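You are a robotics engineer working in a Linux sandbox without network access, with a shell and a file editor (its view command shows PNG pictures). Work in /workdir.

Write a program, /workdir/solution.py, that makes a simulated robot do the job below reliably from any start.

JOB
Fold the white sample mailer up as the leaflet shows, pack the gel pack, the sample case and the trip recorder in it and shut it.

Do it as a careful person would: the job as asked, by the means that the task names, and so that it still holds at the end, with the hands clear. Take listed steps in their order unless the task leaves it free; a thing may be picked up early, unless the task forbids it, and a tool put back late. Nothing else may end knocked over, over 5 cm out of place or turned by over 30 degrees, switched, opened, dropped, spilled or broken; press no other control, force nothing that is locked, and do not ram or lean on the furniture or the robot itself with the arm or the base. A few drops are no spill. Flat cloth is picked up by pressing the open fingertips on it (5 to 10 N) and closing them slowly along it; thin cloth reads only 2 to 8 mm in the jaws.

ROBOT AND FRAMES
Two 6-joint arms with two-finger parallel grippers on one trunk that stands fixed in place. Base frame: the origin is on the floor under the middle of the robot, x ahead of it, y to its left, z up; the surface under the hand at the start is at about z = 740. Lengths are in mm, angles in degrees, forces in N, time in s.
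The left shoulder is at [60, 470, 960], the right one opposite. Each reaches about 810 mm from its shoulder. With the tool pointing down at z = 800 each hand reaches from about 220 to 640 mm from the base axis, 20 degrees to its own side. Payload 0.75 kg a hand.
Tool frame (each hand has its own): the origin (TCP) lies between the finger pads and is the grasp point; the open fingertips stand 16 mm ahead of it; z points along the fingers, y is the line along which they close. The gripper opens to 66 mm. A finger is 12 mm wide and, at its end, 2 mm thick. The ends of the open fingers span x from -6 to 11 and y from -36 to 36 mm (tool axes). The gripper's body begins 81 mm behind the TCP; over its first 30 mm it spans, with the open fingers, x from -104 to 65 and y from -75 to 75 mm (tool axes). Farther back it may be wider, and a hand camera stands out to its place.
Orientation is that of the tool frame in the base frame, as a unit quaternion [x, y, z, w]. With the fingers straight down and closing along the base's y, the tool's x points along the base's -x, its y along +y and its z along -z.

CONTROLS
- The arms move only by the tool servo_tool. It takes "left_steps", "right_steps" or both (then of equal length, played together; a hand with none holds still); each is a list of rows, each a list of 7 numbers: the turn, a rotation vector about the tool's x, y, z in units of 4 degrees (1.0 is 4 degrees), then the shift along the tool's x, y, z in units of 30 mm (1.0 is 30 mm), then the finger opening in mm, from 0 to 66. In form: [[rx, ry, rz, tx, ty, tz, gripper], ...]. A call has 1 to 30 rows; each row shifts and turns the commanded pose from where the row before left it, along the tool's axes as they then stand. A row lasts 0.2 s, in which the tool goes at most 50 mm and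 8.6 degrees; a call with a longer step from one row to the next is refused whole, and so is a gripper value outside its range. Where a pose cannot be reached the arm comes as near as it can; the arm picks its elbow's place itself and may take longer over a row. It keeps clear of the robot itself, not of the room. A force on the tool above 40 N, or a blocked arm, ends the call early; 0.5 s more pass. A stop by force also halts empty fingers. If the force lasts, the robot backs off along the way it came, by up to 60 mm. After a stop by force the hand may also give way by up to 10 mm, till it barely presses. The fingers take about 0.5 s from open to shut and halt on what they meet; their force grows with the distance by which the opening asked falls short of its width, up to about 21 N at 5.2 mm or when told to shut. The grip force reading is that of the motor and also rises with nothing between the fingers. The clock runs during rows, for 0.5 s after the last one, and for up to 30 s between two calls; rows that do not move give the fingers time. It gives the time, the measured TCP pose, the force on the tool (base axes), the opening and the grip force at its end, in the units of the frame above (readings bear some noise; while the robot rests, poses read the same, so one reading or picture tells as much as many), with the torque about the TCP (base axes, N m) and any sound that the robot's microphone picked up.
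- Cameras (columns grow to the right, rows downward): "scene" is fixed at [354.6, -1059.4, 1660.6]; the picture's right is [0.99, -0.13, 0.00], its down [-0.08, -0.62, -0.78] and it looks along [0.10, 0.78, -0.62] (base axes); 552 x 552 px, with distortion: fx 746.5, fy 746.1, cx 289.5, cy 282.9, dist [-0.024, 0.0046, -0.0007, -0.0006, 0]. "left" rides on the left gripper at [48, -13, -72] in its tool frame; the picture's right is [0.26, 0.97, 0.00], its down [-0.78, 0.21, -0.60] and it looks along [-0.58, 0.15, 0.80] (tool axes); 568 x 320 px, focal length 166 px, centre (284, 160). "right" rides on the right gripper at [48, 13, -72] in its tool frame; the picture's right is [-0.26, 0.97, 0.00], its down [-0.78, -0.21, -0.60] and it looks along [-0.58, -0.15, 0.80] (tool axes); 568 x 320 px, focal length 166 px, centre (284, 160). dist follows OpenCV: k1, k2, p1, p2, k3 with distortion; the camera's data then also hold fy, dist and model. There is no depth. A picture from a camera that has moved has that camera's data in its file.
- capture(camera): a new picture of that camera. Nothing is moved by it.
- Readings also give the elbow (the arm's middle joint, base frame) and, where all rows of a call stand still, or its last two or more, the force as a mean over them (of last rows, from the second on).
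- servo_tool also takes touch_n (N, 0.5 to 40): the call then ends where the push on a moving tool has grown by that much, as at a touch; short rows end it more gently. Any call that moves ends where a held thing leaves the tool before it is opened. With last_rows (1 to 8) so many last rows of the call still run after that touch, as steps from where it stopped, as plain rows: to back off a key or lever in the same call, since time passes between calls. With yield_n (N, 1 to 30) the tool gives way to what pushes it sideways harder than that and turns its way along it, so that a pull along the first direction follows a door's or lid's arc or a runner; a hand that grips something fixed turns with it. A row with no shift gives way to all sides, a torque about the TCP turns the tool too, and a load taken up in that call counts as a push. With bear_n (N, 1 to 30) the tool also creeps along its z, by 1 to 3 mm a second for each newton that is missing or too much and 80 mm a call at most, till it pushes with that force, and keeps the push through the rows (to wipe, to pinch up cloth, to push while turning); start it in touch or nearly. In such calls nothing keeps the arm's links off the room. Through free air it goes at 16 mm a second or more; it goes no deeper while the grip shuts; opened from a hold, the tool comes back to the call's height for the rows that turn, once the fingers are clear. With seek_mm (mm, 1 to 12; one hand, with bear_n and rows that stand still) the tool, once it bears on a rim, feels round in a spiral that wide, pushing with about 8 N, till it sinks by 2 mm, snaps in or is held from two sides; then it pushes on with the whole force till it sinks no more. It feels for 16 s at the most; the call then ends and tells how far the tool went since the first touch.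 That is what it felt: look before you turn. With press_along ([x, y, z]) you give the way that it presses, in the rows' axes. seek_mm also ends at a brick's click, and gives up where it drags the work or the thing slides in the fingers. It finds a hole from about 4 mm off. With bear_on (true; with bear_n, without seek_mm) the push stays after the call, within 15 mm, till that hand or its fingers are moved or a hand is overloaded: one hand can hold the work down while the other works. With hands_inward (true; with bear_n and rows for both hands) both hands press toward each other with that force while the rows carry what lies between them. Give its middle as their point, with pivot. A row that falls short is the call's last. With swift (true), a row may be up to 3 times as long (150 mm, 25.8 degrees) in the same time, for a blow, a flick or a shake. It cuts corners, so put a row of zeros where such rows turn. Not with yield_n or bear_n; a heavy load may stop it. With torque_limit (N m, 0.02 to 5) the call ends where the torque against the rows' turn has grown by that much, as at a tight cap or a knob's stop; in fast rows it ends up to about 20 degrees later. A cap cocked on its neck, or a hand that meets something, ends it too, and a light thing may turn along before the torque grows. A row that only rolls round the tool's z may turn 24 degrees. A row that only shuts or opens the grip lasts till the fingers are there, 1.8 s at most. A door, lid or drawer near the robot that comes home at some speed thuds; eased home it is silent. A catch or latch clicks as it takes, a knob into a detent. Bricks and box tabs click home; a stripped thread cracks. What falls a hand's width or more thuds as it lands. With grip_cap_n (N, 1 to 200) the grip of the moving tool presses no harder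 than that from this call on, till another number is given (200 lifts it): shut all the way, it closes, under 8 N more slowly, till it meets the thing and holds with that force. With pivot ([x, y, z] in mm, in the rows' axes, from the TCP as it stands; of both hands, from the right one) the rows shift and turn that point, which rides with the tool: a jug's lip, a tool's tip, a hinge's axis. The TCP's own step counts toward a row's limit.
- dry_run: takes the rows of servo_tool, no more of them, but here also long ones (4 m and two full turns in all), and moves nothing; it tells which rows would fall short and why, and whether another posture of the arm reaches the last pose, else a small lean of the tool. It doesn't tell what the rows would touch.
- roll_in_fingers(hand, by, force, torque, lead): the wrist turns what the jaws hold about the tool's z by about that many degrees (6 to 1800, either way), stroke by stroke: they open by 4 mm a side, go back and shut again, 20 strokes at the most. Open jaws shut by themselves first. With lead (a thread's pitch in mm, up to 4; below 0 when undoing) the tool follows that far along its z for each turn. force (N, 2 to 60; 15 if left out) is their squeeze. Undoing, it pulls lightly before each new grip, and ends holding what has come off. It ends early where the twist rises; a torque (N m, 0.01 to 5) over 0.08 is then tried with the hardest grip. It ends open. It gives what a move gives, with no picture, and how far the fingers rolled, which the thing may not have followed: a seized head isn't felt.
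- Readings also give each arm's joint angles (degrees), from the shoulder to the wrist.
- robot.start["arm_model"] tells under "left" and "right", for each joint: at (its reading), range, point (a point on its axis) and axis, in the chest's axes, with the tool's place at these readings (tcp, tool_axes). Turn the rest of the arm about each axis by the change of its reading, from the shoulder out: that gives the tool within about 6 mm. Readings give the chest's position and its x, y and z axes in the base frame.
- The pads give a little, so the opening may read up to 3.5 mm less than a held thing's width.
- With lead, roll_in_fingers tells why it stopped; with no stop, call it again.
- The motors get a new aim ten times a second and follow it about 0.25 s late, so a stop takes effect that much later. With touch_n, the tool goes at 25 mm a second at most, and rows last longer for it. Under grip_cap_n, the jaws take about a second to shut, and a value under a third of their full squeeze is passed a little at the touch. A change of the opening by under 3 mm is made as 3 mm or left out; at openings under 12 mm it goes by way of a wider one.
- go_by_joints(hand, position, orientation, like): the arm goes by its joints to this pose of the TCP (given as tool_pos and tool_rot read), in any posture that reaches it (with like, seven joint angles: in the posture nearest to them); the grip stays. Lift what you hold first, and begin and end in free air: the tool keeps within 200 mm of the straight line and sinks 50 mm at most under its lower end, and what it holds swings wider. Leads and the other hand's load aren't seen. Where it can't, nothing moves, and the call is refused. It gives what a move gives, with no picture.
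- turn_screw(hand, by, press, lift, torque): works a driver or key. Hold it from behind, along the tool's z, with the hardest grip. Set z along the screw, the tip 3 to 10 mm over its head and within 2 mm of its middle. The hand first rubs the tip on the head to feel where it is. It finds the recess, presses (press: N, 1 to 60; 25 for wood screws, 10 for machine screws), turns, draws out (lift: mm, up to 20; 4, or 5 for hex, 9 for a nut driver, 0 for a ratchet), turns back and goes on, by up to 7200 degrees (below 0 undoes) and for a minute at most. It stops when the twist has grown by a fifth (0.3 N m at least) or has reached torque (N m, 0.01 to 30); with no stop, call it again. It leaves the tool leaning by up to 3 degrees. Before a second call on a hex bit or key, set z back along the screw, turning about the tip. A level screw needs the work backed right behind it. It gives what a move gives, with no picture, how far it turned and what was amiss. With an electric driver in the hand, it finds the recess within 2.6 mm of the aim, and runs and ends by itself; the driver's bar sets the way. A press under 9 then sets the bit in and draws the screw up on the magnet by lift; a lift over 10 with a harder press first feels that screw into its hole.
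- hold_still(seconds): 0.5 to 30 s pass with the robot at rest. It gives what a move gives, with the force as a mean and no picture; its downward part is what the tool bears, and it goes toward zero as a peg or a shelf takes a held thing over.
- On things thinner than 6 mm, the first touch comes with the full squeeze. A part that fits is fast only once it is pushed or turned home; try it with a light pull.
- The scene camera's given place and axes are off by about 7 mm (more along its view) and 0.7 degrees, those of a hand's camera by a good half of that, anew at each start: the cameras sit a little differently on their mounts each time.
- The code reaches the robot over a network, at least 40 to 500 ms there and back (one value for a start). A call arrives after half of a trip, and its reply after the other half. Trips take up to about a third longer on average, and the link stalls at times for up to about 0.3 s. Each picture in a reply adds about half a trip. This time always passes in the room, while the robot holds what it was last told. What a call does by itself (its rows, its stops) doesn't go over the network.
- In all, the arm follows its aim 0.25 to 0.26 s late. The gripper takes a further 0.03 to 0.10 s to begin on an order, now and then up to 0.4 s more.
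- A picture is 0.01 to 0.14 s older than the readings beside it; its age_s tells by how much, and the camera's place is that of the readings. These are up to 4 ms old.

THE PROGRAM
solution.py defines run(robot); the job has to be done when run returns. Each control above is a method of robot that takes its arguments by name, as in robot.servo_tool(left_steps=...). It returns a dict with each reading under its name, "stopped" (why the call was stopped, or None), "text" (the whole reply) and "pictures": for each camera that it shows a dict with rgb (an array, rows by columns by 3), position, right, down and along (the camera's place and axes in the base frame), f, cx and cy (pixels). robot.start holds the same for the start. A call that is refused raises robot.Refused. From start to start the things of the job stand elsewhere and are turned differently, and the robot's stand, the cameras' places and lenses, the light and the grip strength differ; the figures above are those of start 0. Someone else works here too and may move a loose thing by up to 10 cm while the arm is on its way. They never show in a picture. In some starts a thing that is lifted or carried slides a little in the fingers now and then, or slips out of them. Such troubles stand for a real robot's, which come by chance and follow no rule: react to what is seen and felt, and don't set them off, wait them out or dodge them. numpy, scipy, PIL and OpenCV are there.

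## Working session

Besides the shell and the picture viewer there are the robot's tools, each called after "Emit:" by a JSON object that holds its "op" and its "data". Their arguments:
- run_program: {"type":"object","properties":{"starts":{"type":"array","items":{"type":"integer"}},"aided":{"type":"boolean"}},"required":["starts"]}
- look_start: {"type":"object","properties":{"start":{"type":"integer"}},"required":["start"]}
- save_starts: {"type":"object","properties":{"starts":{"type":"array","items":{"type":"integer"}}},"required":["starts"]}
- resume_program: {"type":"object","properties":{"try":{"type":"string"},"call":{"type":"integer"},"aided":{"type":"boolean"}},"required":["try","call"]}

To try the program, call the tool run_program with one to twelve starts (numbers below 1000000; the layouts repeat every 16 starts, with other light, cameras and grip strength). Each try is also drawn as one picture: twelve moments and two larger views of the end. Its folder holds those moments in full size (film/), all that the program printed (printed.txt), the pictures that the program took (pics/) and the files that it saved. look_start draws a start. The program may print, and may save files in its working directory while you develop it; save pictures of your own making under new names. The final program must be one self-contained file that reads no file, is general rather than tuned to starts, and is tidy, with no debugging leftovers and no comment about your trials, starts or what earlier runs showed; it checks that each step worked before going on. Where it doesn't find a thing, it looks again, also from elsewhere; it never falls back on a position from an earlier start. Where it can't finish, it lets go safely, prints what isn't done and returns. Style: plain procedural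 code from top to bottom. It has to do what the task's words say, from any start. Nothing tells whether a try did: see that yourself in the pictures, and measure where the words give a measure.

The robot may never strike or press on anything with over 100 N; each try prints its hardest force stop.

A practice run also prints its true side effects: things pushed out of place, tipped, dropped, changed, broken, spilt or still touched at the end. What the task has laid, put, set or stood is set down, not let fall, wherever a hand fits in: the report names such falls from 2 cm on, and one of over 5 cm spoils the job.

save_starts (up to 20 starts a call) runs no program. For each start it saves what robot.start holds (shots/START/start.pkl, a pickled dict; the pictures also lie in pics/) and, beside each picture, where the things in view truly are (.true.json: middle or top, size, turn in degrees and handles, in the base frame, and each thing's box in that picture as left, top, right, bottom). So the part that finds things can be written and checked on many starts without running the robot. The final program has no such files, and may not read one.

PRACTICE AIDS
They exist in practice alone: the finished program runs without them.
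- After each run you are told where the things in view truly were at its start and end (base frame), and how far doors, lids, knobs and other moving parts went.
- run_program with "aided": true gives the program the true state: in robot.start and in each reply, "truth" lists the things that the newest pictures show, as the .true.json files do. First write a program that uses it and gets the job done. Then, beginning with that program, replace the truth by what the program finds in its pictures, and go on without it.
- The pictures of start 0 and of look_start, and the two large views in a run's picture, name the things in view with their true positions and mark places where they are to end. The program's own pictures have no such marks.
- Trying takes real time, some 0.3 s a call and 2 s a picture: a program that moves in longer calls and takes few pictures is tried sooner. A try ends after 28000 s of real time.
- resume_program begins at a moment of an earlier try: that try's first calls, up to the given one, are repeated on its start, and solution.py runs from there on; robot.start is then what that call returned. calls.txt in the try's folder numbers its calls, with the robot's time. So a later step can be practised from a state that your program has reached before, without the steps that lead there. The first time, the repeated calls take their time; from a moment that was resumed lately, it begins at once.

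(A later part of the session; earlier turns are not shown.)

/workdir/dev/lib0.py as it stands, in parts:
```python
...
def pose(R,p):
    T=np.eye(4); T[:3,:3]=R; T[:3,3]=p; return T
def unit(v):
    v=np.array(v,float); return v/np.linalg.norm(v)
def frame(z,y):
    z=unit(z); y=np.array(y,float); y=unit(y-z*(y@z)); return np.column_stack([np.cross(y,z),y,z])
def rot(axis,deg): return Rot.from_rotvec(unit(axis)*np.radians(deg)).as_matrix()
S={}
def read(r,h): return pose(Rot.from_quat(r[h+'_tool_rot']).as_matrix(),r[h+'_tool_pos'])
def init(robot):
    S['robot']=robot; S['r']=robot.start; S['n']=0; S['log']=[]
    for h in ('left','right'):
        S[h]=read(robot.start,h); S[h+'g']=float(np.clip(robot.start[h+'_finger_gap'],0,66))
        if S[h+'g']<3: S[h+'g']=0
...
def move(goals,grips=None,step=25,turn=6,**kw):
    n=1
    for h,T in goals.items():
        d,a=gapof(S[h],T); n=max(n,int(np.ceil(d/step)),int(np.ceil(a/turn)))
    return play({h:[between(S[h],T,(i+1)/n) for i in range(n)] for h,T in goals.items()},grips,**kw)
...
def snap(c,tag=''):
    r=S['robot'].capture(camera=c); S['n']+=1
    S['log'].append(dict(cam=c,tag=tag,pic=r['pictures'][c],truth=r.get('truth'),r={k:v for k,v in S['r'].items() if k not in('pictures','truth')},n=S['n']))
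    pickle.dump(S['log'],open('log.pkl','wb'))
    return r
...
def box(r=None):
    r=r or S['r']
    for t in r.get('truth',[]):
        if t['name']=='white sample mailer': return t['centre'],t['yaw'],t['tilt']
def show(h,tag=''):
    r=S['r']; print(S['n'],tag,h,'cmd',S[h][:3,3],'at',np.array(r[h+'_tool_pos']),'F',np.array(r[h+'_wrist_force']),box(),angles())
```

Emit:
{"op": "run_program", "data": {"starts": [3]}}

```text
start 3: the program ran to its end; ended at 25 s after 23 calls; force stops 0; side effects: none; picture: runs/004_start3/film.png
truly, at the start (base frame, mm): white sample mailer middle [391.0, -35.0, 741.0], turned -17.0 degrees; gel pack middle [458.0, 293.0, 751.0], turned -65.0 degrees; white sample mailer inside top [391.0, -33.0, 743.0], turned -17.0 degrees; sample case middle [498.0, -301.0, 752.0], turned 46.0 degrees; trip recorder middle [362.0, -284.0, 749.0], turned -139.0 degrees; white sample mailer left back ear middle [305.0, 72.0, 741.0], turned to 0.0 degrees (shut 90.0, open 0.0); white sample mailer inner wall middle [354.0, -157.0, 741.0], turned to 0.0 degrees (shut 90.0, open 0.0); white sample mailer left lid wing middle [337.0, 142.0, 741.0], turned to 0.0 degrees (shut 90.0, open 0.0); white sample mailer wall top middle [361.0, -134.0, 741.0], turned to -0.0 degrees (shut 90.0, open 0.0); white sample mailer back wall middle [413.0, 40.0, 741.0], turned to -0.0 degrees (shut 90.0, open 0.0); white sample mailer front wall middle [368.0, -110.0, 741.0], turned to -0.0 degrees (shut 90.0, open 0.0); white sample mailer lid middle [434.0, 110.0, 741.0], turned to -0.0 degrees (shut 90.0, open 0.0); white sample mailer left side middle [282.0, -2.0, 741.0], turned to 0.0 degrees (shut 90.0, open 0.0); white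 sample mailer right front ear middle [476.0, -144.0, 741.0], turned to -0.0 degrees (shut 90.0, open 0.0); white sample mailer lid flap middle [454.0, 176.0, 741.0], turned to 0.0 degrees (shut 90.0, open 0.0); white sample mailer left front ear middle [259.0, -79.0, 741.0], turned to -0.0 degrees (shut 90.0, open 0.0)
truly, at the end (base frame, mm): white sample mailer middle [391.0, -35.0, 741.0], turned -17.0 degrees; gel pack middle [458.0, 293.0, 751.0], turned -65.0 degrees; white sample mailer inside top [391.0, -33.0, 743.0], turned -17.0 degrees; sample case middle [498.0, -301.0, 752.0], turned 46.0 degrees; trip recorder middle [362.0, -284.0, 749.0], turned -139.0 degrees; white sample mailer inner wall middle [354.0, -157.0, 741.0], turned to 0.0 degrees (shut 90.0, open 0.0); white sample mailer wall top middle [361.0, -134.0, 741.0], turned to -0.0 degrees (shut 90.0, open 0.0); white sample mailer front wall middle [368.0, -110.0, 741.0], turned to -0.0 degrees (shut 90.0, open 0.0); white sample mailer right front ear middle [476.0, -144.0, 741.0], turned to -0.0 degrees (shut 90.0, open 0.0); white sample mailer right side middle [499.0, -67.0, 741.0], turned to 0.0 degrees (shut 90.0, open 0.0); white sample mailer left side middle [282.0, -2.0, 741.0], turned to 0.0 degrees (shut 90.0, open 0.0); white sample mailer back wall middle [413.0, 40.0, 741.0], turned to -0.0 degrees (shut 90.0, open 0.0); white sample mailer right back ear middle [521.0, 7.0, 741.0], turned to 0.0 degrees (shut 90.0, open 0.0); white sample mailer left back ear middle [305.0, 72.0, 741.0], turned to 0.0 degrees (shut 90.0, open 0.0); white sample mailer lid middle [434.0, 110.0, 741.0], turned to -0.0 degrees (shut 90.0, open 0.0); white sample mailer right lid wing middle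 [533.0, 83.0, 741.0], turned to 0.0 degrees (shut 90.0, open 0.0)
truly, parts that move: white sample mailer left back ear turns from 90 (shut) to 0 (open) degrees: 0 at the start, 0 to 0 on the way, 0 at the end; white sample mailer inner wall turns from 90 (shut) to 0 (open) degrees: 0 at the start, 0 to 0 on the way, 0 at the end; white sample mailer left lid wing turns from 90 (shut) to 0 (open) degrees: 0 at the start, 0 to 0 on the way, 0 at the end; white sample mailer wall top turns from 90 (shut) to 0 (open) degrees: -0 at the start, -0 to -0 on the way, -0 at the end; white sample mailer back wall turns from 90 (shut) to 0 (open) degrees: -0 at the start, -0 to -0 on the way, -0 at the end; white sample mailer front wall turns from 90 (shut) to 0 (open) degrees: -0 at the start, -0 to -0 on the way, -0 at the end; white sample mailer lid turns from 90 (shut) to 0 (open) degrees: -0 at the start, -0 to -0 on the way, -0 at the end; white sample mailer left side turns from 90 (shut) to 0 (open) degrees: 0 at the start, 0 to 0 on the way, 0 at the end
[ 228.6  667.5 1406.6] [ 0.2 -0.7 -0.7]
[ 344.3  361.6 1109. ] [[ 0.2 -0.2  1. ]
 [-0.7  0.6  0.2]
 [-0.7 -0.8 -0. ]]
time_s: 3.9
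left_tool_pos: [345.0, 360.4, 1105.3]
left_tool_rot: [-0.366, 0.61, -0.21, 0.671]
left_wrist_force: [5.6, -5.5, -0.6]
left_torque: [0.0, 0.02, -0.3]
left_finger_gap: 65.9
left_grip_force: 0.1
left_joint angles: [59.8, -26.4, 0.0, 145.9, 82.3, -75.2, -11.3]
left_elbow: [20.0, 538.9, 1255.0]
right_tool_pos: [371.1, -189.7, 971.3]
right_tool_rot: [-0.002, 1.0, -0.005, -0.005]
right_wrist_force: [0.2, 0.4, 0.4]
right_torque: [0.02, 0.05, -0.02]
right_finger_gap: 65.9
right_grip_force: 0.1
right_joint angles: [42.0, 13.8, 0.0, 89.0, 0.0, 78.2, 41.8]
right_elbow: [156.0, -384.0, 1236.8]
chest position: [0.0, 0.1, 960.0]
chest axes: [[1.0, 0.0, 0.0], [0.0, 1.0, 0.0], [0.0, 0.0, 1.0]]
[59.8, -26.4, 0.0, 145.9, 82.3, -75.2, -11.3]
[60.0, -26.5, 0.0, 145.9, 82.5, -75.7, 33.2]
[60.0, -26.5, 0.0, 146.0, 82.5, -75.7, 78.3]
[60.0, -26.5, 0.0, 146.0, 82.5, -75.7, 123.2]
[60.0, -26.5, 0.0, 146.0, 82.5, -75.7, 168.1]
[60.0, -26.5, 0.0, 146.1, 82.5, -75.7, 168.3]
[60.0, -26.5, 0.0, 146.1, 82.5, -75.7, 123.7]
[60.0, -26.5, 0.0, 146.0, 82.5, -75.7, 78.8]
[60.0, -26.5, 0.0, 146.0, 82.5, -75.7, 34.0]
[60.0, -26.5, 0.0, 146.1, 82.5, -75.7, -11.5]
```

```bash
cd /workdir; python3 - <<'E'
import pickle,cv2,numpy as np
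L=pickle.load(open('runs/004_start3/log.pkl','rb'))
ims=[]
for l in L:
    if l['cam']=='scene':
        im=l['pic']['rgb'][:,:,::-1]
        im=(255*(im/255.)**0.5).astype(np.uint8)
        ims.append(im[120:440,130:552])
ims=[ims[i] for i in [0,1,2,3,4,9,8,7,6]]
cv2.imwrite('v/a.png',np.vstack([np.hstack(ims[i:i+3]) for i in (0,3,6)]))
E
```

```text
(no output)
```

View /workdir/v/a.png

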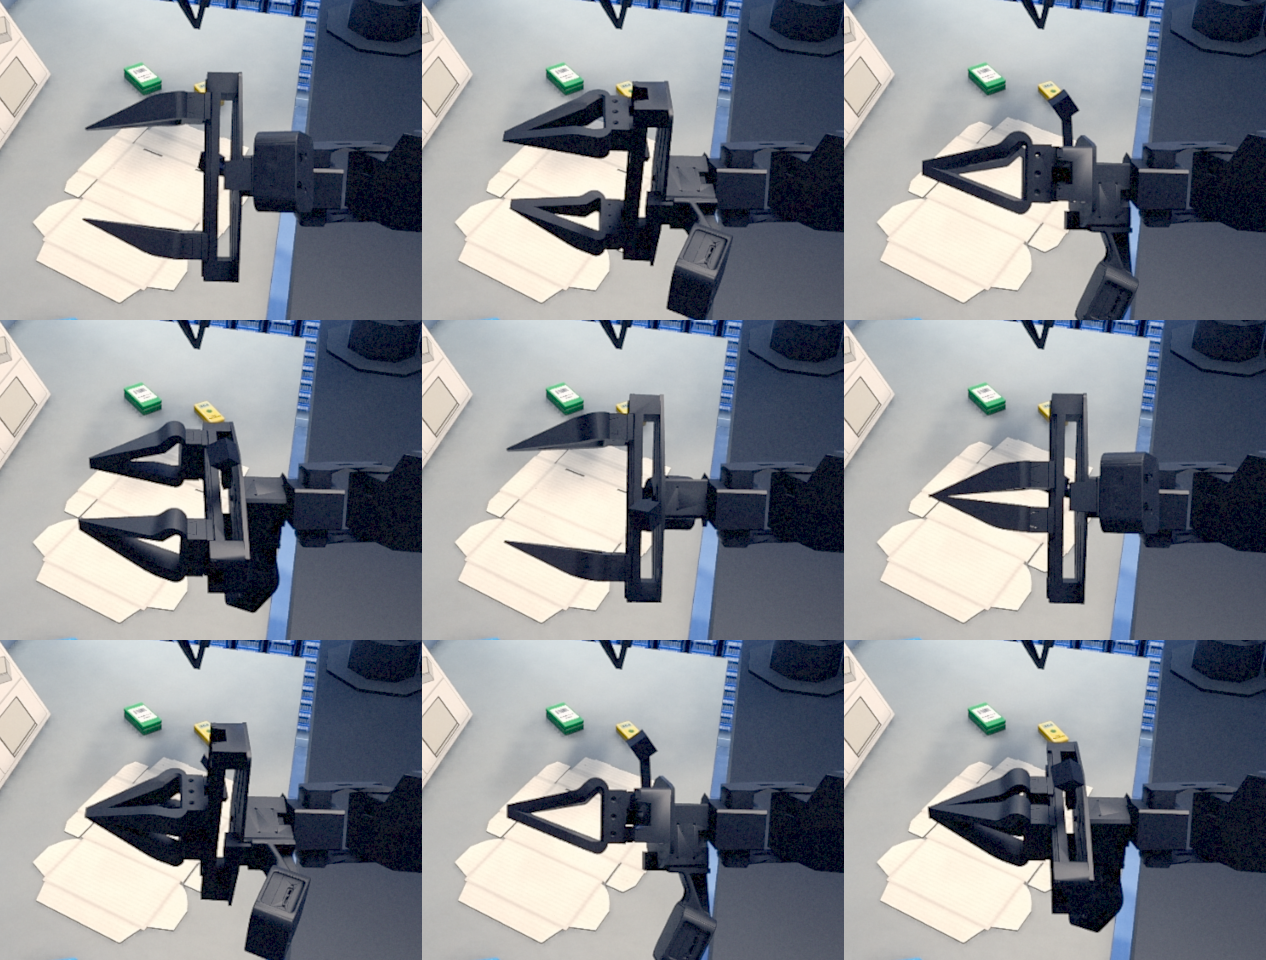

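```bash
cd /workdir; cat >> dev/lib0.py <<'E'
def quat(R): return [float(x) for x in Rot.from_matrix(R).as_quat()]
def jump(h,T,like=None):
    kw={} if like is None else {'like':[float(x) for x in like]}
    r=S['robot'].go_by_joints(hand=h,position=[float(x) for x in T[:3,3]],orientation=quat(T[:3,:3]),**kw); S['r']=r; S[h]=T.copy(); S['n']+=1
    return r
def boxframe(r=None):
    c,yaw,_=box(r)
    return pose(rot([0,0,1],yaw),[c[0],c[1],740])
def tipat(R,p,off):
    return pose(R,np.array(p,float)-R@np.array(off,float))
def sd(a): return np.sin(np.radians(a))
def cd(a): return np.cos(np.radians(a))
E
cat > dev/e.py <<'E'
def run(robot):
    init(robot)
    B=boxframe()
    # right holds
    Rr=frame([-sd(25),0,-cd(25)],[1,0,0])
    if (B[:3,:3]@Rr)[0,0]>0: Rr=Rr@rot([0,0,1],180)
    move({'right':B@tipat(Rr,[20,0,60],[0,0,16])},{'right':0})
    show('right')
    move({'right':B@tipat(Rr,[20,0,15],[0,0,16])})
    show('right')
    for z in (10,6,3,0,-3,-6):
        move({'right':B@tipat(Rr,[20,0,z],[0,0,16])}); show('right')
    e=40
    Rl=frame([cd(e),0,-sd(e)],[0,0,-1])
    if (B[:3,:3]@Rl)[0,0]>0: Rl=Rl@rot([0,0,1],180)
    sy=1 if Rl[2,1]<0 else -1
    off=[0,34*sy,16]
    print('sy',sy)
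    move({'left':B@tipat(Rl,[-150,0,100],off)}); show('left'); print(S['r']['left_joint angles'])
    move({'left':B@tipat(Rl,[-150,0,20],off)}); show('left')
    snap('left')
    for z in (12,8,4,0,-3,-6):
        move({'left':B@tipat(Rl,[-150,0,z],off)}); show('left')
    snap('left')
    for x in range(-147,-120,3):
        move({'left':B@tipat(Rl,[x,0,-3],off)}); show('left')
    snap('left');snap('scene')
    for a in range(5,135,10):
        r_=32
        move({'left':B@tipat(Rl,[-91.5-r_*cd(a),0,r_*sd(a)],off)}); show('left',a)
        if a in(25,85,125): snap('left');snap('scene')
    for a in range(115,40,-10):
        r_=32
        move({'left':B@tipat(Rl,[-91.5-r_*cd(a),0,r_*sd(a)],off)}); show('left',a)
    move({'left':B@tipat(Rl,[-150,0,20],off)}); show('left')
    for i in range(4):
        S['r']=robot.hold_still(seconds=5); show('left')
    snap('left');snap('scene')
E
cat dev/lib0.py dev/e.py > solution.py
```

```text
(no output)
```

Emit:
{"op": "run_program", "data": {"starts": [1], "aided": true}}

```text
start 1: the program ran to its end; ended at 69 s after 63 calls; force stops 0; side effects: mailer is still touched; picture: runs/005_start1/film.png
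truly, at the start (base frame, mm): white sample mailer middle [312.0, -12.0, 741.0], turned -83.0 degrees; gel pack middle [385.0, 304.0, 751.0], turned 100.0 degrees; white sample mailer inside top [313.0, -11.0, 743.0], turned -83.0 degrees; sample case middle [434.0, -217.0, 752.0], turned 81.0 degrees; trip recorder middle [324.0, -229.0, 749.0], turned -121.0 degrees; white sample mailer right side middle [326.0, -124.0, 741.0], turned to 0.0 degrees (shut 90.0, open 0.0); white sample mailer right front ear middle [246.0, -134.0, 741.0], turned to -0.0 degrees (shut 90.0, open 0.0); white sample mailer right back ear middle [403.0, -114.0, 741.0], turned to 0.0 degrees (shut 90.0, open 0.0); white sample mailer front wall middle [234.0, -21.0, 741.0], turned to -0.0 degrees (shut 90.0, open 0.0); white sample mailer left side middle [298.0, 101.0, 741.0], turned to 0.0 degrees (shut 90.0, open 0.0); white sample mailer back wall middle [389.0, -2.0, 741.0], turned to -0.0 degrees (shut 90.0, open 0.0); white sample mailer right lid wing middle [477.0, -94.0, 741.0], turned to 0.0 degrees (shut 90.0, open 0.0); white sample mailer left front ear middle [218.0, 91.0, 741.0], turned to -0.0 degrees (shut 90.0, open 0.0); white sample mailer wall top middle [209.0, -24.0, 741.0], turned to -0.0 degrees (shut 90.0, open 0.0); white sample mailer inner wall middle [185.0, -27.0, 741.0], turned to -0.0 degrees (shut 90.0, open 0.0); white sample mailer left back ear middle [375.0, 110.0, 741.0], turned to 0.0 degrees (shut 90.0, open 0.0)
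truly, at the end (base frame, mm): white sample mailer middle [326.0, -26.0, 741.0], turned -84.0 degrees; gel pack middle [385.0, 304.0, 751.0], turned 100.0 degrees; white sample mailer inside top [328.0, -26.0, 743.0], turned -84.0 degrees; sample case middle [434.0, -217.0, 752.0], turned 81.0 degrees; trip recorder middle [324.0, -229.0, 749.0], turned -121.0 degrees; white sample mailer left side middle [315.0, 87.0, 742.0], turned to 0.2 degrees (shut 90.0, open 0.0); white sample mailer back wall middle [404.0, -18.0, 742.0], turned to 0.1 degrees (shut 90.0, open 0.0); white sample mailer front wall middle [249.0, -34.0, 742.0], turned to 0.0 degrees (shut 90.0, open 0.0); white sample mailer left front ear middle [236.0, 79.0, 742.0], turned to 0.0 degrees (shut 90.0, open 0.0); white sample mailer right side middle [338.0, -139.0, 742.0], turned to 0.3 degrees (shut 90.0, open 0.0); white sample mailer wall top middle [224.0, -36.0, 742.0], turned to -0.0 degrees (shut 90.0, open 0.0); white sample mailer left back ear middle [393.0, 94.0, 742.0], turned to 0.0 degrees (shut 90.0, open 0.0); white sample mailer right back ear middle [415.0, -131.0, 742.0], turned to 0.1 degrees (shut 90.0, open 0.0); white sample mailer right front ear middle [258.0, -146.0, 742.0], turned to 0.2 degrees (shut 90.0, open 0.0); white sample mailer inner wall middle [200.0, -39.0, 742.0], turned to -0.0 degrees (shut 90.0, open 0.0); white sample mailer lid middle [477.0, -11.0, 742.0], turned to -0.1 degrees (shut 90.0, open 0.0)
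truly, parts that move: white sample mailer right side turns from 90 (shut) to 0 (open) degrees: 0 at the start, 0 to 0.4 on the way, 0.3 at the end; white sample mailer right front ear turns from 90 (shut) to 0 (open) degrees: -0 at the start, -0 to 0.2 on the way, 0.2 at the end; white sample mailer right back ear turns from 90 (shut) to 0 (open) degrees: 0 at the start, 0 to 0.1 on the way, 0.1 at the end; white sample mailer front wall turns from 90 (shut) to 0 (open) degrees: -0 at the start, -0 to -0 on the way, 0 at the end; white sample mailer left side turns from 90 (shut) to 0 (open) degrees: 0 at the start, 0 to 14.2 on the way, 0.2 at the end; white sample mailer back wall turns from 90 (shut) to 0 (open) degrees: -0 at the start, -0 to 0.2 on the way, 0.1 at the end; white sample mailer right lid wing turns from 90 (shut) to 0 (open) degrees: 0 at the start, 0 to 0 on the way, 0 at the end; white sample mailer left front ear turns from 90 (shut) to 0 (open) degrees: -0 at the start, -0 to -0 on the way, 0 at the end
0, 741.0], -84.0, 0) {'left side': 2.8}
37 55 left cmd [299.8  87.5 802.5] at [301.  107.4 781.9] F [-4.8 16.8 -9.1] ([318.0, -12.0, 741.0], -84.0, 0) {'left side': 3.4}
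38 65 left cmd [300.4  82.7 805.3] at [303.4 106.6 782.4] F [ -3.8  18.  -10.4] ([320.0, -13.0, 741.0], -84.0, 0) {'left side': 4.1}
39 75 left cmd [301.   77.5 807.2] at [307.  101.1 786. ] F [-3.4 17.  -9.9] ([323.0, -18.0, 741.0], -84.0, 0) {'left side': 8.6}
40 85 left cmd [301.7  72.1 808.2] at [309.6  95.2 789.5] F [ -3.8  12.9 -10.7] ([325.0, -24.0, 741.0], -84.0, 0) {'left side': 13.2}
43 95 left cmd [302.4  66.5 808.2] at [306.4  78.  797.8] F [-0.1  1.1 -5.1] ([327.0, -28.0, 741.0], -84.0, 0) {}
44 105 left cmd [303.   61.1 807.2] at [300.5  63.5 804.2] F [-2.   4.2 -1.2] ([327.0, -28.0, 741.0], -84.0, 0) {}
45 115 left cmd [303.7  55.9 805.3] at [302.8  57.  808.4] F [-5.   7.2  3.3] ([327.0, -28.0, 741.0], -84.0, 0) {}
46 125 left cmd [304.3  51.1 802.5] at [302.9  51.9 805.4] F [-3.3  6.4  4.7] ([327.0, -28.0, 741.0], -84.0, 0) {}
49 115 left cmd [303.7  55.9 805.3] at [302.7  52.6 804.5] F [ 2.7 -4.6 -3. ] ([327.0, -28.0, 741.0], -84.0, 0) {}
50 105 left cmd [303.   61.1 807.2] at [301.8  58.8 801.7] F [ 4.9 -7.5 -8.4] ([327.0, -28.0, 741.0], -84.0, 0) {}
51 95 left cmd [302.4  66.5 808.2] at [300.7  64.5 802.6] F [ 6.  -8.2 -8.3] ([327.0, -28.0, 741.0], -84.0, 0) {}
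52 85 left cmd [301.7  72.1 808.2] at [300.1  70.7 802.8] F [ 6.7 -5.9 -7.4] ([327.0, -28.0, 741.0], -84.0, 0) {}
53 75 left cmd [301.   77.5 807.2] at [299.   75.3 802.2] F [ 6.  -7.  -7.5] ([327.0, -27.0, 741.0], -84.0, 0) {}
54 65 left cmd [300.4  82.7 805.3] at [299.   80.7 800.9] F [ 6.1 -6.7 -8.2] ([327.0, -27.0, 741.0], -84.0, 0) {}
55 55 left cmd [299.8  87.5 802.5] at [298.2  85.  799.5] F [ 5.5 -6.4 -4.9] ([327.0, -27.0, 741.0], -84.0, 0) {}
56 45 left cmd [299.3  91.8 799. ] at [299.1  88.6 799.1] F [ 4.9 -5.3 -2.6] ([327.0, -27.0, 741.0], -84.0, 0) {}
57  left cmd [294.9 127.4 796.3] at [293.7 125.2 792.2] F [ 6.  -5.  -8.4] ([327.0, -27.0, 741.0], -84.0, 0) {}
57  left cmd [294.9 127.4 796.3] at [292.8 125.6 792.3] F [ 4.2 -3.  -7.2] ([327.0, -27.0, 741.0], -84.0, 0) {}
57  left cmd [294.9 127.4 796.3] at [292.8 125.8 793. ] F [ 2.1 -2.2 -6.3] ([327.0, -27.0, 741.0], -84.0, 0) {}
57  left cmd [294.9 127.4 796.3] at [293.  125.7 793.7] F [ 1.3 -1.4 -5.6] ([327.0, -26.0, 741.0], -84.0, 0) {}
57  left cmd [294.9 127.4 796.3] at [293.1 125.7 794.2] F [ 1.5 -1.8 -3.9] ([327.0, -26.0, 741.0], -84.0, 0) {}
```

```bash
cd /workdir; cat $(ls -d runs/* | tail -1)/printed.txt
```

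```text
1  right cmd [315.3 -38.6 814.5] at [318.8 -39.1 819.4] F [-0.3 -1.6  2.7] ([312.0, -12.0, 741.0], -83.0, 0) {}
2  right cmd [315.3 -38.6 769.5] at [319.  -36.5 775.6] F [1.2 0.7 3.5] ([312.0, -12.0, 741.0], -83.0, 0) {}
3  right cmd [315.3 -38.6 764.5] at [318.9 -36.7 770.4] F [0.6 0.4 3.8] ([312.0, -12.0, 741.0], -83.0, 0) {}
4  right cmd [315.3 -38.6 760.5] at [318.5 -36.3 766.6] F [1.2 1.4 4.4] ([312.0, -12.0, 741.0], -83.0, 0) {}
5  right cmd [315.3 -38.6 757.5] at [318.3 -36.6 763. ] F [-0.8 -0.8  4.6] ([312.0, -12.0, 741.0], -83.0, 0) {}
6  right cmd [315.3 -38.6 754.5] at [318.5 -36.  763. ] F [-1.8 -3.4  7.1] ([312.0, -11.0, 741.0], -83.0, 0) {}
7  right cmd [315.3 -38.6 751.5] at [318.7 -35.5 762.7] F [-4.5 -8.3 13.6] ([312.0, -10.0, 741.0], -83.0, 0) {}
8  right cmd [315.3 -38.6 748.5] at [319.3 -34.3 762.6] F [-4.3 -8.7 17.2] ([313.0, -9.0, 741.0], -83.0, 0) {}
sy 1
9  left cmd [294.9 127.4 876.3] at [295.9 123.5 883.5] F [ 0.  -1.8  3.6] ([313.0, -9.0, 741.0], -83.0, 0) {}
[41.8, 9.1, 0.0, 133.1, 97.9, 30.8, -39.0]
10  left cmd [294.9 127.4 796.3] at [294.9 124.9 800.6] F [-1.6  1.8  4.6] ([313.0, -9.0, 741.0], -83.0, 0) {}
12  left cmd [294.9 127.4 788.3] at [293.8 125.9 791.6] F [-2.6  2.7  4.6] ([313.0, -9.0, 741.0], -83.0, 0) {}
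13  left cmd [294.9 127.4 784.3] at [293.4 126.3 787.8] F [-2.5  3.1  4.7] ([313.0, -9.0, 741.0], -83.0, 0) {}
14  left cmd [294.9 127.4 780.3] at [292.9 126.9 783.3] F [-4.5  4.7  5.5] ([313.0, -9.0, 741.0], -83.0, 0) {}
15  left cmd [294.9 127.4 776.3] at [292.8 127.  779.9] F [-5.1  8.5 12.4] ([313.0, -9.0, 741.0], -83.0, 0) {}
16  left cmd [294.9 127.4 773.3] at [293.6 126.6 779.9] F [-7.   9.3 17.4] ([313.0, -9.0, 741.0], -83.0, 0) {}
17  left cmd [294.9 127.4 770.3] at [294.4 126.2 779.7] F [-9.6 15.3 25. ] ([313.0, -9.0, 741.0], -83.0, 0) {}
19  left cmd [295.3 124.4 773.3] at [294.5 126.  779.5] F [-11.5  16.9  20.3] ([313.0, -9.0, 741.0], -83.0, 0) {}
20  left cmd [295.6 121.4 773.3] at [296.  124.1 779.7] F [-10.6  17.8  19.5] ([313.0, -8.0, 741.0], -83.0, 0) {}
21  left cmd [296.  118.4 773.3] at [297.5 121.3 779.6] F [-9.4 15.3 18.3] ([313.0, -8.0, 741.0], -83.0, 0) {}
22  left cmd [296.4 115.4 773.3] at [299.3 118.4 779.8] F [-6.7 15.9 16.2] ([313.0, -8.0, 741.0], -83.0, 0) {}
23  left cmd [296.7 112.5 773.3] at [300.4 115.3 779.6] F [-6.7 12.7 14.4] ([313.0, -8.0, 741.0], -83.0, 0) {}
24  left cmd [297.1 109.5 773.3] at [303.1 114.4 779.5] F [-8.  16.9 16.7] ([313.0, -9.0, 741.0], -83.0, 0) {}
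25  left cmd [297.4 106.5 773.3] at [305.  113.8 779.5] F [-8.5 17.9 17.4] ([314.0, -9.0, 741.0], -83.0, 0) {}
26  left cmd [297.8 103.5 773.3] at [307.7 112.4 779.4] F [-8.5 20.5 18.2] ([316.0, -11.0, 741.0], -83.0, 0) {}
27  left cmd [298.2 100.6 773.3] at [310.3 111.2 779.5] F [-7.7 22.5 20. ] ([318.0, -12.0, 741.0], -84.0, 0) {}
30 5 left cmd [298.1 100.9 779.1] at [310.3 111.  779.4] F [-4.2 14.1  8.3] ([318.0, -12.0, 741.0], -84.0, 0) {}
31 15 left cmd [298.3 100.  784.6] at [306.8 110.1 779.5] F [ 0.1 10.8 -1. ] ([318.0, -12.0, 741.0], -84.0, 0) {}
32 25 left cmd [298.5  98.1 789.9] at [303.5 109.5 779.5] F [ 1.9  6.6 -7.7] ([318.0, -12.0, 741.0], -84.0, 0) {}
35 35 left cmd [298.8  95.3 794.7] at [300.5 108.5 779.8] F [-1.4 10.1 -8.9] ([318.0, -12.0, 741.0], -84.0, 0) {}
36 45 left cmd [299.3  91.8 799. ] at [300.8 107.9 781.6] F [-2.5 12.6 -8.9] ([318.0, -12.0, 741.0], -84.0, 0) {'left side': 2.8}
37 55 left cmd [299.8  87.5 802.5] at [301.  107.4 781.9] F [-4.8 16.8 -9.1] ([318.0, -12.0, 741.0], -84.0, 0) {'left side': 3.4}
38 65 left cmd [300.4  82.7 805.3] at [303.4 106.6 782.4] F [ -3.8  18.  -10.4] ([320.0, -13.0, 741.0], -84.0, 0) {'left side': 4.1}
39 75 left cmd [301.   77.5 807.2] at [307.  101.1 786. ] F [-3.4 17.  -9.9] ([323.0, -18.0, 741.0], -84.0, 0) {'left side': 8.6}
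40 85 left cmd [301.7  72.1 808.2] at [309.6  95.2 789.5] F [ -3.8  12.9 -10.7] ([325.0, -24.0, 741.0], -84.0, 0) {'left side': 13.2}
43 95 left cmd [302.4  66.5 808.2] at [306.4  78.  797.8] F [-0.1  1.1 -5.1] ([327.0, -28.0, 741.0], -84.0, 0) {}
44 105 left cmd [303.   61.1 807.2] at [300.5  63.5 804.2] F [-2.   4.2 -1.2] ([327.0, -28.0, 741.0], -84.0, 0) {}
45 115 left cmd [303.7  55.9 805.3] at [302.8  57.  808.4] F [-5.   7.2  3.3] ([327.0, -28.0, 741.0], -84.0, 0) {}
46 125 left cmd [304.3  51.1 802.5] at [302.9  51.9 805.4] F [-3.3  6.4  4.7] ([327.0, -28.0, 741.0], -84.0, 0) {}
49 115 left cmd [303.7  55.9 805.3] at [302.7  52.6 804.5] F [ 2.7 -4.6 -3. ] ([327.0, -28.0, 741.0], -84.0, 0) {}
50 105 left cmd [303.   61.1 807.2] at [301.8  58.8 801.7] F [ 4.9 -7.5 -8.4] ([327.0, -28.0, 741.0], -84.0, 0) {}
51 95 left cmd [302.4  66.5 808.2] at [300.7  64.5 802.6] F [ 6.  -8.2 -8.3] ([327.0, -28.0, 741.0], -84.0, 0) {}
52 85 left cmd [301.7  72.1 808.2] at [300.1  70.7 802.8] F [ 6.7 -5.9 -7.4] ([327.0, -28.0, 741.0], -84.0, 0) {}
53 75 left cmd [301.   77.5 807.2] at [299.   75.3 802.2] F [ 6.  -7.  -7.5] ([327.0, -27.0, 741.0], -84.0, 0) {}
54 65 left cmd [300.4  82.7 805.3] at [299.   80.7 800.9] F [ 6.1 -6.7 -8.2] ([327.0, -27.0, 741.0], -84.0, 0) {}
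55 55 left cmd [299.8  87.5 802.5] at [298.2  85.  799.5] F [ 5.5 -6.4 -4.9] ([327.0, -27.0, 741.0], -84.0, 0) {}
56 45 left cmd [299.3  91.8 799. ] at [299.1  88.6 799.1] F [ 4.9 -5.3 -2.6] ([327.0, -27.0, 741.0], -84.0, 0) {}
57  left cmd [294.9 127.4 796.3] at [293.7 125.2 792.2] F [ 6.  -5.  -8.4] ([327.0, -27.0, 741.0], -84.0, 0) {}
57  left cmd [294.9 127.4 796.3] at [292.8 125.6 792.3] F [ 4.2 -3.  -7.2] ([327.0, -27.0, 741.0], -84.0, 0) {}
57  left cmd [294.9 127.4 796.3] at [292.8 125.8 793. ] F [ 2.1 -2.2 -6.3] ([327.0, -27.0, 741.0], -84.0, 0) {}
57  left cmd [294.9 127.4 796.3] at [293.  125.7 793.7] F [ 1.3 -1.4 -5.6] ([327.0, -26.0, 741.0], -84.0, 0) {}
57  left cmd [294.9 127.4 796.3] at [293.1 125.7 794.2] F [ 1.5 -1.8 -3.9] ([327.0, -26.0, 741.0], -84.0, 0) {}
```

```bash
cd /workdir; cat > dev/sheet.py <<'E'
import pickle,cv2,numpy as np,sys,glob
def last(): return sorted(glob.glob('runs/*'))[-1]
def main():
    a=sys.argv[1:]
    d=last() if not a or a[0]=='-' else glob.glob('runs/%03d_*'%int(a[0]))[0]
    L=pickle.load(open(d+'/log.pkl','rb'))
    idx=eval(a[1]) if len(a)>1 else range(len(L))
    cols=int(a[2]) if len(a)>2 else 3
    sc=float(a[3]) if len(a)>3 else 1
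    ims=[]
    for i in idx:
        l=L[i]; im=l['pic']['rgb'][:,:,::-1].copy()
        if l['cam']=='scene':
            p=l['pic']; dd=np.array([370,0,770])-p['position']; u=p['cx']+p['f']*(dd@p['right'])/(dd@p['along']); v=p['cy']+p['f']*(dd@p['down'])/(dd@p['along'])
            s=(dd@p['along'])/p['f']*1.15
            im=cv2.warpAffine(im,np.float32([[s,0,284-s*u],[0,s,160-s*v]]),(568,320),flags=cv2.INTER_CUBIC)
        im=(255*(im/255.)**0.8).astype(np.uint8)
        im=cv2.resize(im,None,fx=sc,fy=sc,interpolation=cv2.INTER_CUBIC if sc>1 else cv2.INTER_AREA)
        cv2.putText(im,f"{i} c{l['n']} {l['cam'][0]} {l['tag']}",(3,16),0,0.55,(0,255,255),2)
        ims.append(im)
    while len(ims)%cols: ims.append(ims[0]*0)
    cv2.imwrite('v/a.png',np.vstack([np.hstack(ims[i:i+cols]) for i in range(0,len(ims),cols)]))
    print(d,len(L))
main()
E
python3 dev/sheet.py - "range(8)" 2
```

```text
runs/005_start1 12
```

View /workdir/v/a.png

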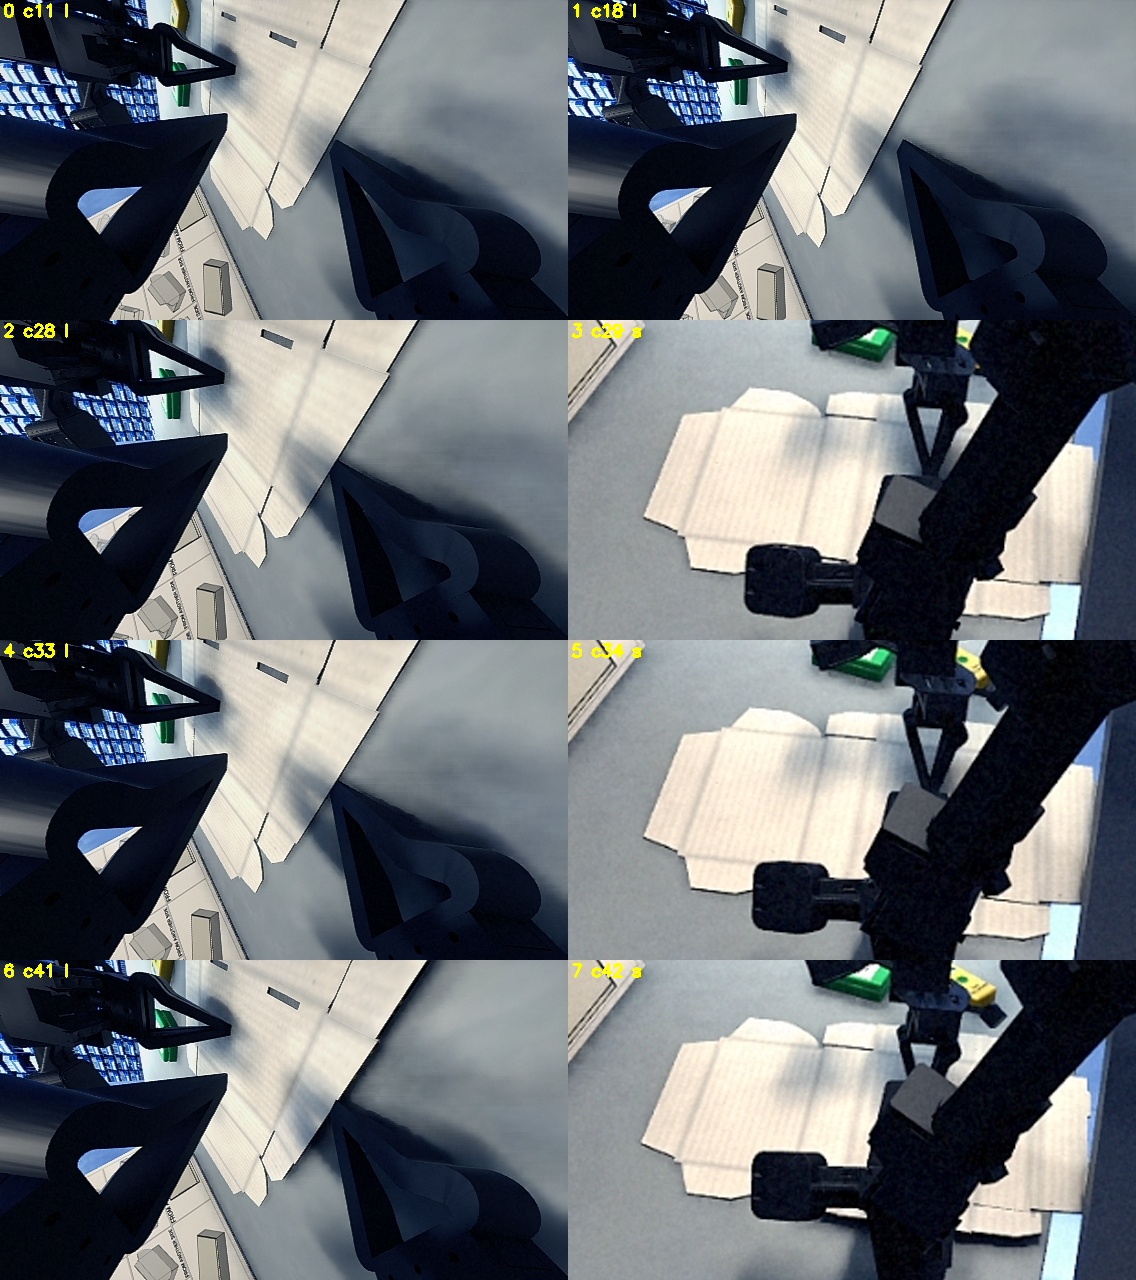

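```bash
cd /workdir; cat >> dev/lib0.py <<'E'
JI=[0,1,3,4,5,6]
def model(h):
    m=S['robot'].start['arm_model'][h] if 'arm_model' in S['robot'].start else None
    if m is None: m=pickle.load(open('/workdir/shots/0/start.pkl','rb'))['arm_model'][h]
    return m
def fk(m,q,jac=False):
    R=np.eye(3); t=np.array([0,0,960.]); ax=[]; pt=[]
    for j,k in enumerate(JI):
        a=unit(m['axis'][k]); p=np.array(m['point'][k])
        ax.append(R@a); pt.append(R@p+t)
        Q=Rot.from_rotvec(a*np.radians(q[j]-m['at'][k])).as_matrix()
        t=t+R@(p-Q@p); R=R@Q
    T=pose(R@Rot.from_matrix(np.array(m['tool_axes']).T).as_matrix(),R@np.array(m['tcp'])+t)
    if not jac: return T
    J=np.array([np.r_[np.cross(a,T[:3,3]-p),a] for a,p in zip(ax,pt)]).T*np.pi/180
    return T,J
def ik(m,T,q0):
    q=np.array(q0,float)
    for i in range(40):
        C,J=fk(m,q,True)
        e=np.r_[T[:3,3]-C[:3,3],Rot.from_matrix(T[:3,:3]@C[:3,:3].T).as_rotvec()]
        W=np.array([1,1,1,200,200,200.])
        if np.linalg.norm(e*W)<0.02: break
        A=J*W[:,None]; d=np.linalg.solve(A.T@A+1e-3*np.eye(6),A.T@(e*W))
        q+=d*min(1,20/np.abs(d).max())
    return q,np.linalg.norm(e*W)
def joints(h,r=None): return np.array((r or S['r'])[h+'_joint angles'])[JI]
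E
cat > dev/e.py <<'E'
def run(robot):
    init(robot)
    rec=[]
    rng=np.random.default_rng(0)
    for h,s in (('left',1),('right',-1)):
        m=model(h)
        for (p,z) in (([330,100*s,830],[0.3,-0.5*s,-1]),([400,30*s,860],[0.5,-0.8*s,-0.8]),([300,280*s,830],[0,0,-1])):
            T=pose(frame(z,[0,1,0]),p)
            move({h:T})
            q,_=ik(m,T,joints(h))
            for k in range(10):
                d=rng.choice([-1,1],6)*rng.uniform(1.5,3,6)
                q0=joints(h)
                qc=q+d if k%2==0 else q
                move({h:fk(m,qc)},step=10,turn=3)
                r=S['r']
                qm,_=ik(m,read(r,h),joints(h))
                rec.append(dict(h=h,qc=qc,q0=q0,q=joints(h),qm=qm,F=r[h+'_wrist_force'],M=r[h+'_torque']))
        move({h:pose(frame([0,0,-1],[0,1,0]),[300,300*s,950])})
    pickle.dump((rec,{h:model(h) for h in('left','right')}),open('rec.pkl','wb'))
E
cat dev/lib0.py dev/e.py > solution.py
```

```text
(no output)
```

Emit:
{"op": "run_program", "data": {"starts": [1,2], "aided": true}}

```text
start 1: the program ran to its end; ended at 104 s after 68 calls; force stops 0; side effects: none; picture: runs/006_start1/film.png
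truly, at the start (base frame, mm): white sample mailer middle [312.0, -12.0, 741.0], turned -83.0 degrees; gel pack middle [385.0, 304.0, 751.0], turned 100.0 degrees; white sample mailer inside top [313.0, -11.0, 743.0], turned -83.0 degrees; sample case middle [434.0, -217.0, 752.0], turned 81.0 degrees; trip recorder middle [324.0, -229.0, 749.0], turned -121.0 degrees; white sample mailer right side middle [326.0, -124.0, 741.0], turned to 0.0 degrees (shut 90.0, open 0.0); white sample mailer right front ear middle [246.0, -134.0, 741.0], turned to -0.0 degrees (shut 90.0, open 0.0); white sample mailer right back ear middle [403.0, -114.0, 741.0], turned to 0.0 degrees (shut 90.0, open 0.0); white sample mailer front wall middle [234.0, -21.0, 741.0], turned to -0.0 degrees (shut 90.0, open 0.0); white sample mailer left side middle [298.0, 101.0, 741.0], turned to 0.0 degrees (shut 90.0, open 0.0); white sample mailer back wall middle [389.0, -2.0, 741.0], turned to -0.0 degrees (shut 90.0, open 0.0); white sample mailer right lid wing middle [477.0, -94.0, 741.0], turned to 0.0 degrees (shut 90.0, open 0.0); white sample mailer left front ear middle [218.0, 91.0, 741.0], turned to -0.0 degrees (shut 90.0, open 0.0); white sample mailer wall top middle [209.0, -24.0, 741.0], turned to -0.0 degrees (shut 90.0, open 0.0); white sample mailer inner wall middle [185.0, -27.0, 741.0], turned to -0.0 degrees (shut 90.0, open 0.0); white sample mailer left back ear middle [375.0, 110.0, 741.0], turned to 0.0 degrees (shut 90.0, open 0.0)
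truly, at the end (base frame, mm): white sample mailer middle [312.0, -12.0, 741.0], turned -83.0 degrees; gel pack middle [385.0, 304.0, 751.0], turned 100.0 degrees; white sample mailer inside top [313.0, -11.0, 743.0], turned -83.0 degrees; sample case middle [434.0, -217.0, 752.0], turned 81.0 degrees; trip recorder middle [324.0, -229.0, 749.0], turned -121.0 degrees; white sample mailer right front ear middle [246.0, -134.0, 741.0], turned to -0.0 degrees (shut 90.0, open 0.0); white sample mailer right side middle [326.0, -124.0, 741.0], turned to 0.0 degrees (shut 90.0, open 0.0); white sample mailer left side middle [298.0, 101.0, 741.0], turned to 0.0 degrees (shut 90.0, open 0.0); white sample mailer left back ear middle [375.0, 110.0, 741.0], turned to 0.0 degrees (shut 90.0, open 0.0); white sample mailer right back ear middle [403.0, -114.0, 741.0], turned to 0.0 degrees (shut 90.0, open 0.0); white sample mailer left front ear middle [218.0, 91.0, 741.0], turned to -0.0 degrees (shut 90.0, open 0.0); white sample mailer left lid wing middle [452.0, 109.0, 741.0], turned to 0.0 degrees (shut 90.0, open 0.0); white sample mailer front wall middle [234.0, -21.0, 741.0], turned to -0.0 degrees (shut 90.0, open 0.0); white sample mailer wall top middle [209.0, -24.0, 741.0], turned to -0.0 degrees (shut 90.0, open 0.0); white sample mailer inner wall middle [185.0, -27.0, 741.0], turned to -0.0 degrees (shut 90.0, open 0.0); white sample mailer back wall middle [389.0, -2.0, 741.0], turned to -0.0 degrees (shut 90.0, open 0.0)
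truly, parts that move: white sample mailer right side turns from 90 (shut) to 0 (open) degrees: 0 at the start, 0 to 0 on the way, 0 at the end; white sample mailer right front ear turns from 90 (shut) to 0 (open) degrees: -0 at the start, -0 to -0 on the way, -0 at the end; white sample mailer right back ear turns from 90 (shut) to 0 (open) degrees: 0 at the start, 0 to 0 on the way, 0 at the end; white sample mailer front wall turns from 90 (shut) to 0 (open) degrees: -0 at the start, -0 to -0 on the way, -0 at the end; white sample mailer left side turns from 90 (shut) to 0 (open) degrees: 0 at the start, 0 to 0 on the way, 0 at the end; white sample mailer back wall turns from 90 (shut) to 0 (open) degrees: -0 at the start, -0 to -0 on the way, -0 at the end; white sample mailer right lid wing turns from 90 (shut) to 0 (open) degrees: 0 at the start, 0 to 0 on the way, 0 at the end; white sample mailer left front ear turns from 90 (shut) to 0 (open) degrees: -0 at the start, -0 to -0 on the way, -0 at the end

start 2: the program ran to its end; ended at 100 s after 68 calls; force stops 0; side effects: none; picture: runs/006_start2/film.png
truly, at the start (base frame, mm): white sample mailer middle [400.0, -4.0, 741.0], turned 147.0 degrees; gel pack middle [484.0, 297.0, 751.0], turned -129.0 degrees; white sample mailer inside top [399.0, -5.0, 743.0], turned 147.0 degrees; sample case middle [455.0, -279.0, 752.0], turned 175.0 degrees; trip recorder middle [326.0, -295.0, 749.0], turned 158.0 degrees; white sample mailer right front ear middle [349.0, 125.0, 741.0], turned to -0.0 degrees (shut 90.0, open 0.0); white sample mailer right side middle [305.0, 58.0, 741.0], turned to 0.0 degrees (shut 90.0, open 0.0); white sample mailer front wall middle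 [442.0, 62.0, 741.0], turned to -0.0 degrees (shut 90.0, open 0.0); white sample mailer wall top middle [456.0, 83.0, 741.0], turned to -0.0 degrees (shut 90.0, open 0.0); white sample mailer inner wall middle [469.0, 103.0, 741.0], turned to 0.0 degrees (shut 90.0, open 0.0); white sample mailer left lid wing middle [402.0, -188.0, 741.0], turned to 0.0 degrees (shut 90.0, open 0.0); white sample mailer right back ear middle [263.0, -7.0, 741.0], turned to 0.0 degrees (shut 90.0, open 0.0); white sample mailer lid middle [317.0, -130.0, 741.0], turned to -0.0 degrees (shut 90.0, open 0.0); white sample mailer lid flap middle [280.0, -188.0, 741.0], turned to 0.0 degrees (shut 90.0, open 0.0); white sample mailer left back ear middle [452.0, -130.0, 741.0], turned to 0.0 degrees (shut 90.0, open 0.0); white sample mailer back wall middle [357.0, -69.0, 741.0], turned to -0.0 degrees (shut 90.0, open 0.0)
truly, at the end (base frame, mm): white sample mailer middle [400.0, -4.0, 741.0], turned 147.0 degrees; gel pack middle [484.0, 297.0, 751.0], turned -129.0 degrees; white sample mailer inside top [399.0, -5.0, 743.0], turned 147.0 degrees; sample case middle [455.0, -279.0, 752.0], turned 175.0 degrees; trip recorder middle [326.0, -295.0, 749.0], turned 158.0 degrees; white sample mailer lid flap middle [280.0, -188.0, 741.0], turned to 0.0 degrees (shut 90.0, open 0.0); white sample mailer left lid wing middle [402.0, -188.0, 741.0], turned to 0.0 degrees (shut 90.0, open 0.0); white sample mailer lid middle [317.0, -130.0, 741.0], turned to -0.0 degrees (shut 90.0, open 0.0); white sample mailer right front ear middle [349.0, 125.0, 741.0], turned to -0.0 degrees (shut 90.0, open 0.0); white sample mailer left back ear middle [452.0, -130.0, 741.0], turned to 0.0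 degrees (shut 90.0, open 0.0); white sample mailer right lid wing middle [230.0, -77.0, 741.0], turned to 0.0 degrees (shut 90.0, open 0.0); white sample mailer back wall middle [357.0, -69.0, 741.0], turned to -0.0 degrees (shut 90.0, open 0.0); white sample mailer right side middle [305.0, 58.0, 741.0], turned to 0.0 degrees (shut 90.0, open 0.0); white sample mailer inner wall middle [469.0, 103.0, 741.0], turned to 0.0 degrees (shut 90.0, open 0.0); white sample mailer wall top middle [456.0, 83.0, 741.0], turned to -0.0 degrees (shut 90.0, open 0.0); white sample mailer front wall middle [442.0, 62.0, 741.0], turned to -0.0 degrees (shut 90.0, open 0.0)
truly, parts that move: white sample mailer right front ear turns from 90 (shut) to 0 (open) degrees: -0 at the start, -0 to -0 on the way, -0 at the end; white sample mailer right side turns from 90 (shut) to 0 (open) degrees: 0 at the start, 0 to 0 on the way, 0 at the end; white sample mailer front wall turns from 90 (shut) to 0 (open) degrees: -0 at the start, -0 to -0 on the way, -0 at the end; white sample mailer wall top turns from 90 (shut) to 0 (open) degrees: -0 at the start, -0 to -0 on the way, -0 at the end; white sample mailer inner wall turns from 90 (shut) to 0 (open) degrees: 0 at the start, 0 to 0 on the way, 0 at the end; white sample mailer left lid wing turns from 90 (shut) to 0 (open) degrees: 0 at the start, 0 to 0 on the way, 0 at the end; white sample mailer right back ear turns from 90 (shut) to 0 (open) degrees: 0 at the start, 0 to 0 on the way, 0 at the end; white sample mailer lid turns from 90 (shut) to 0 (open) degrees: -0 at the start, -0 to -0 on the way, -0 at the end
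```

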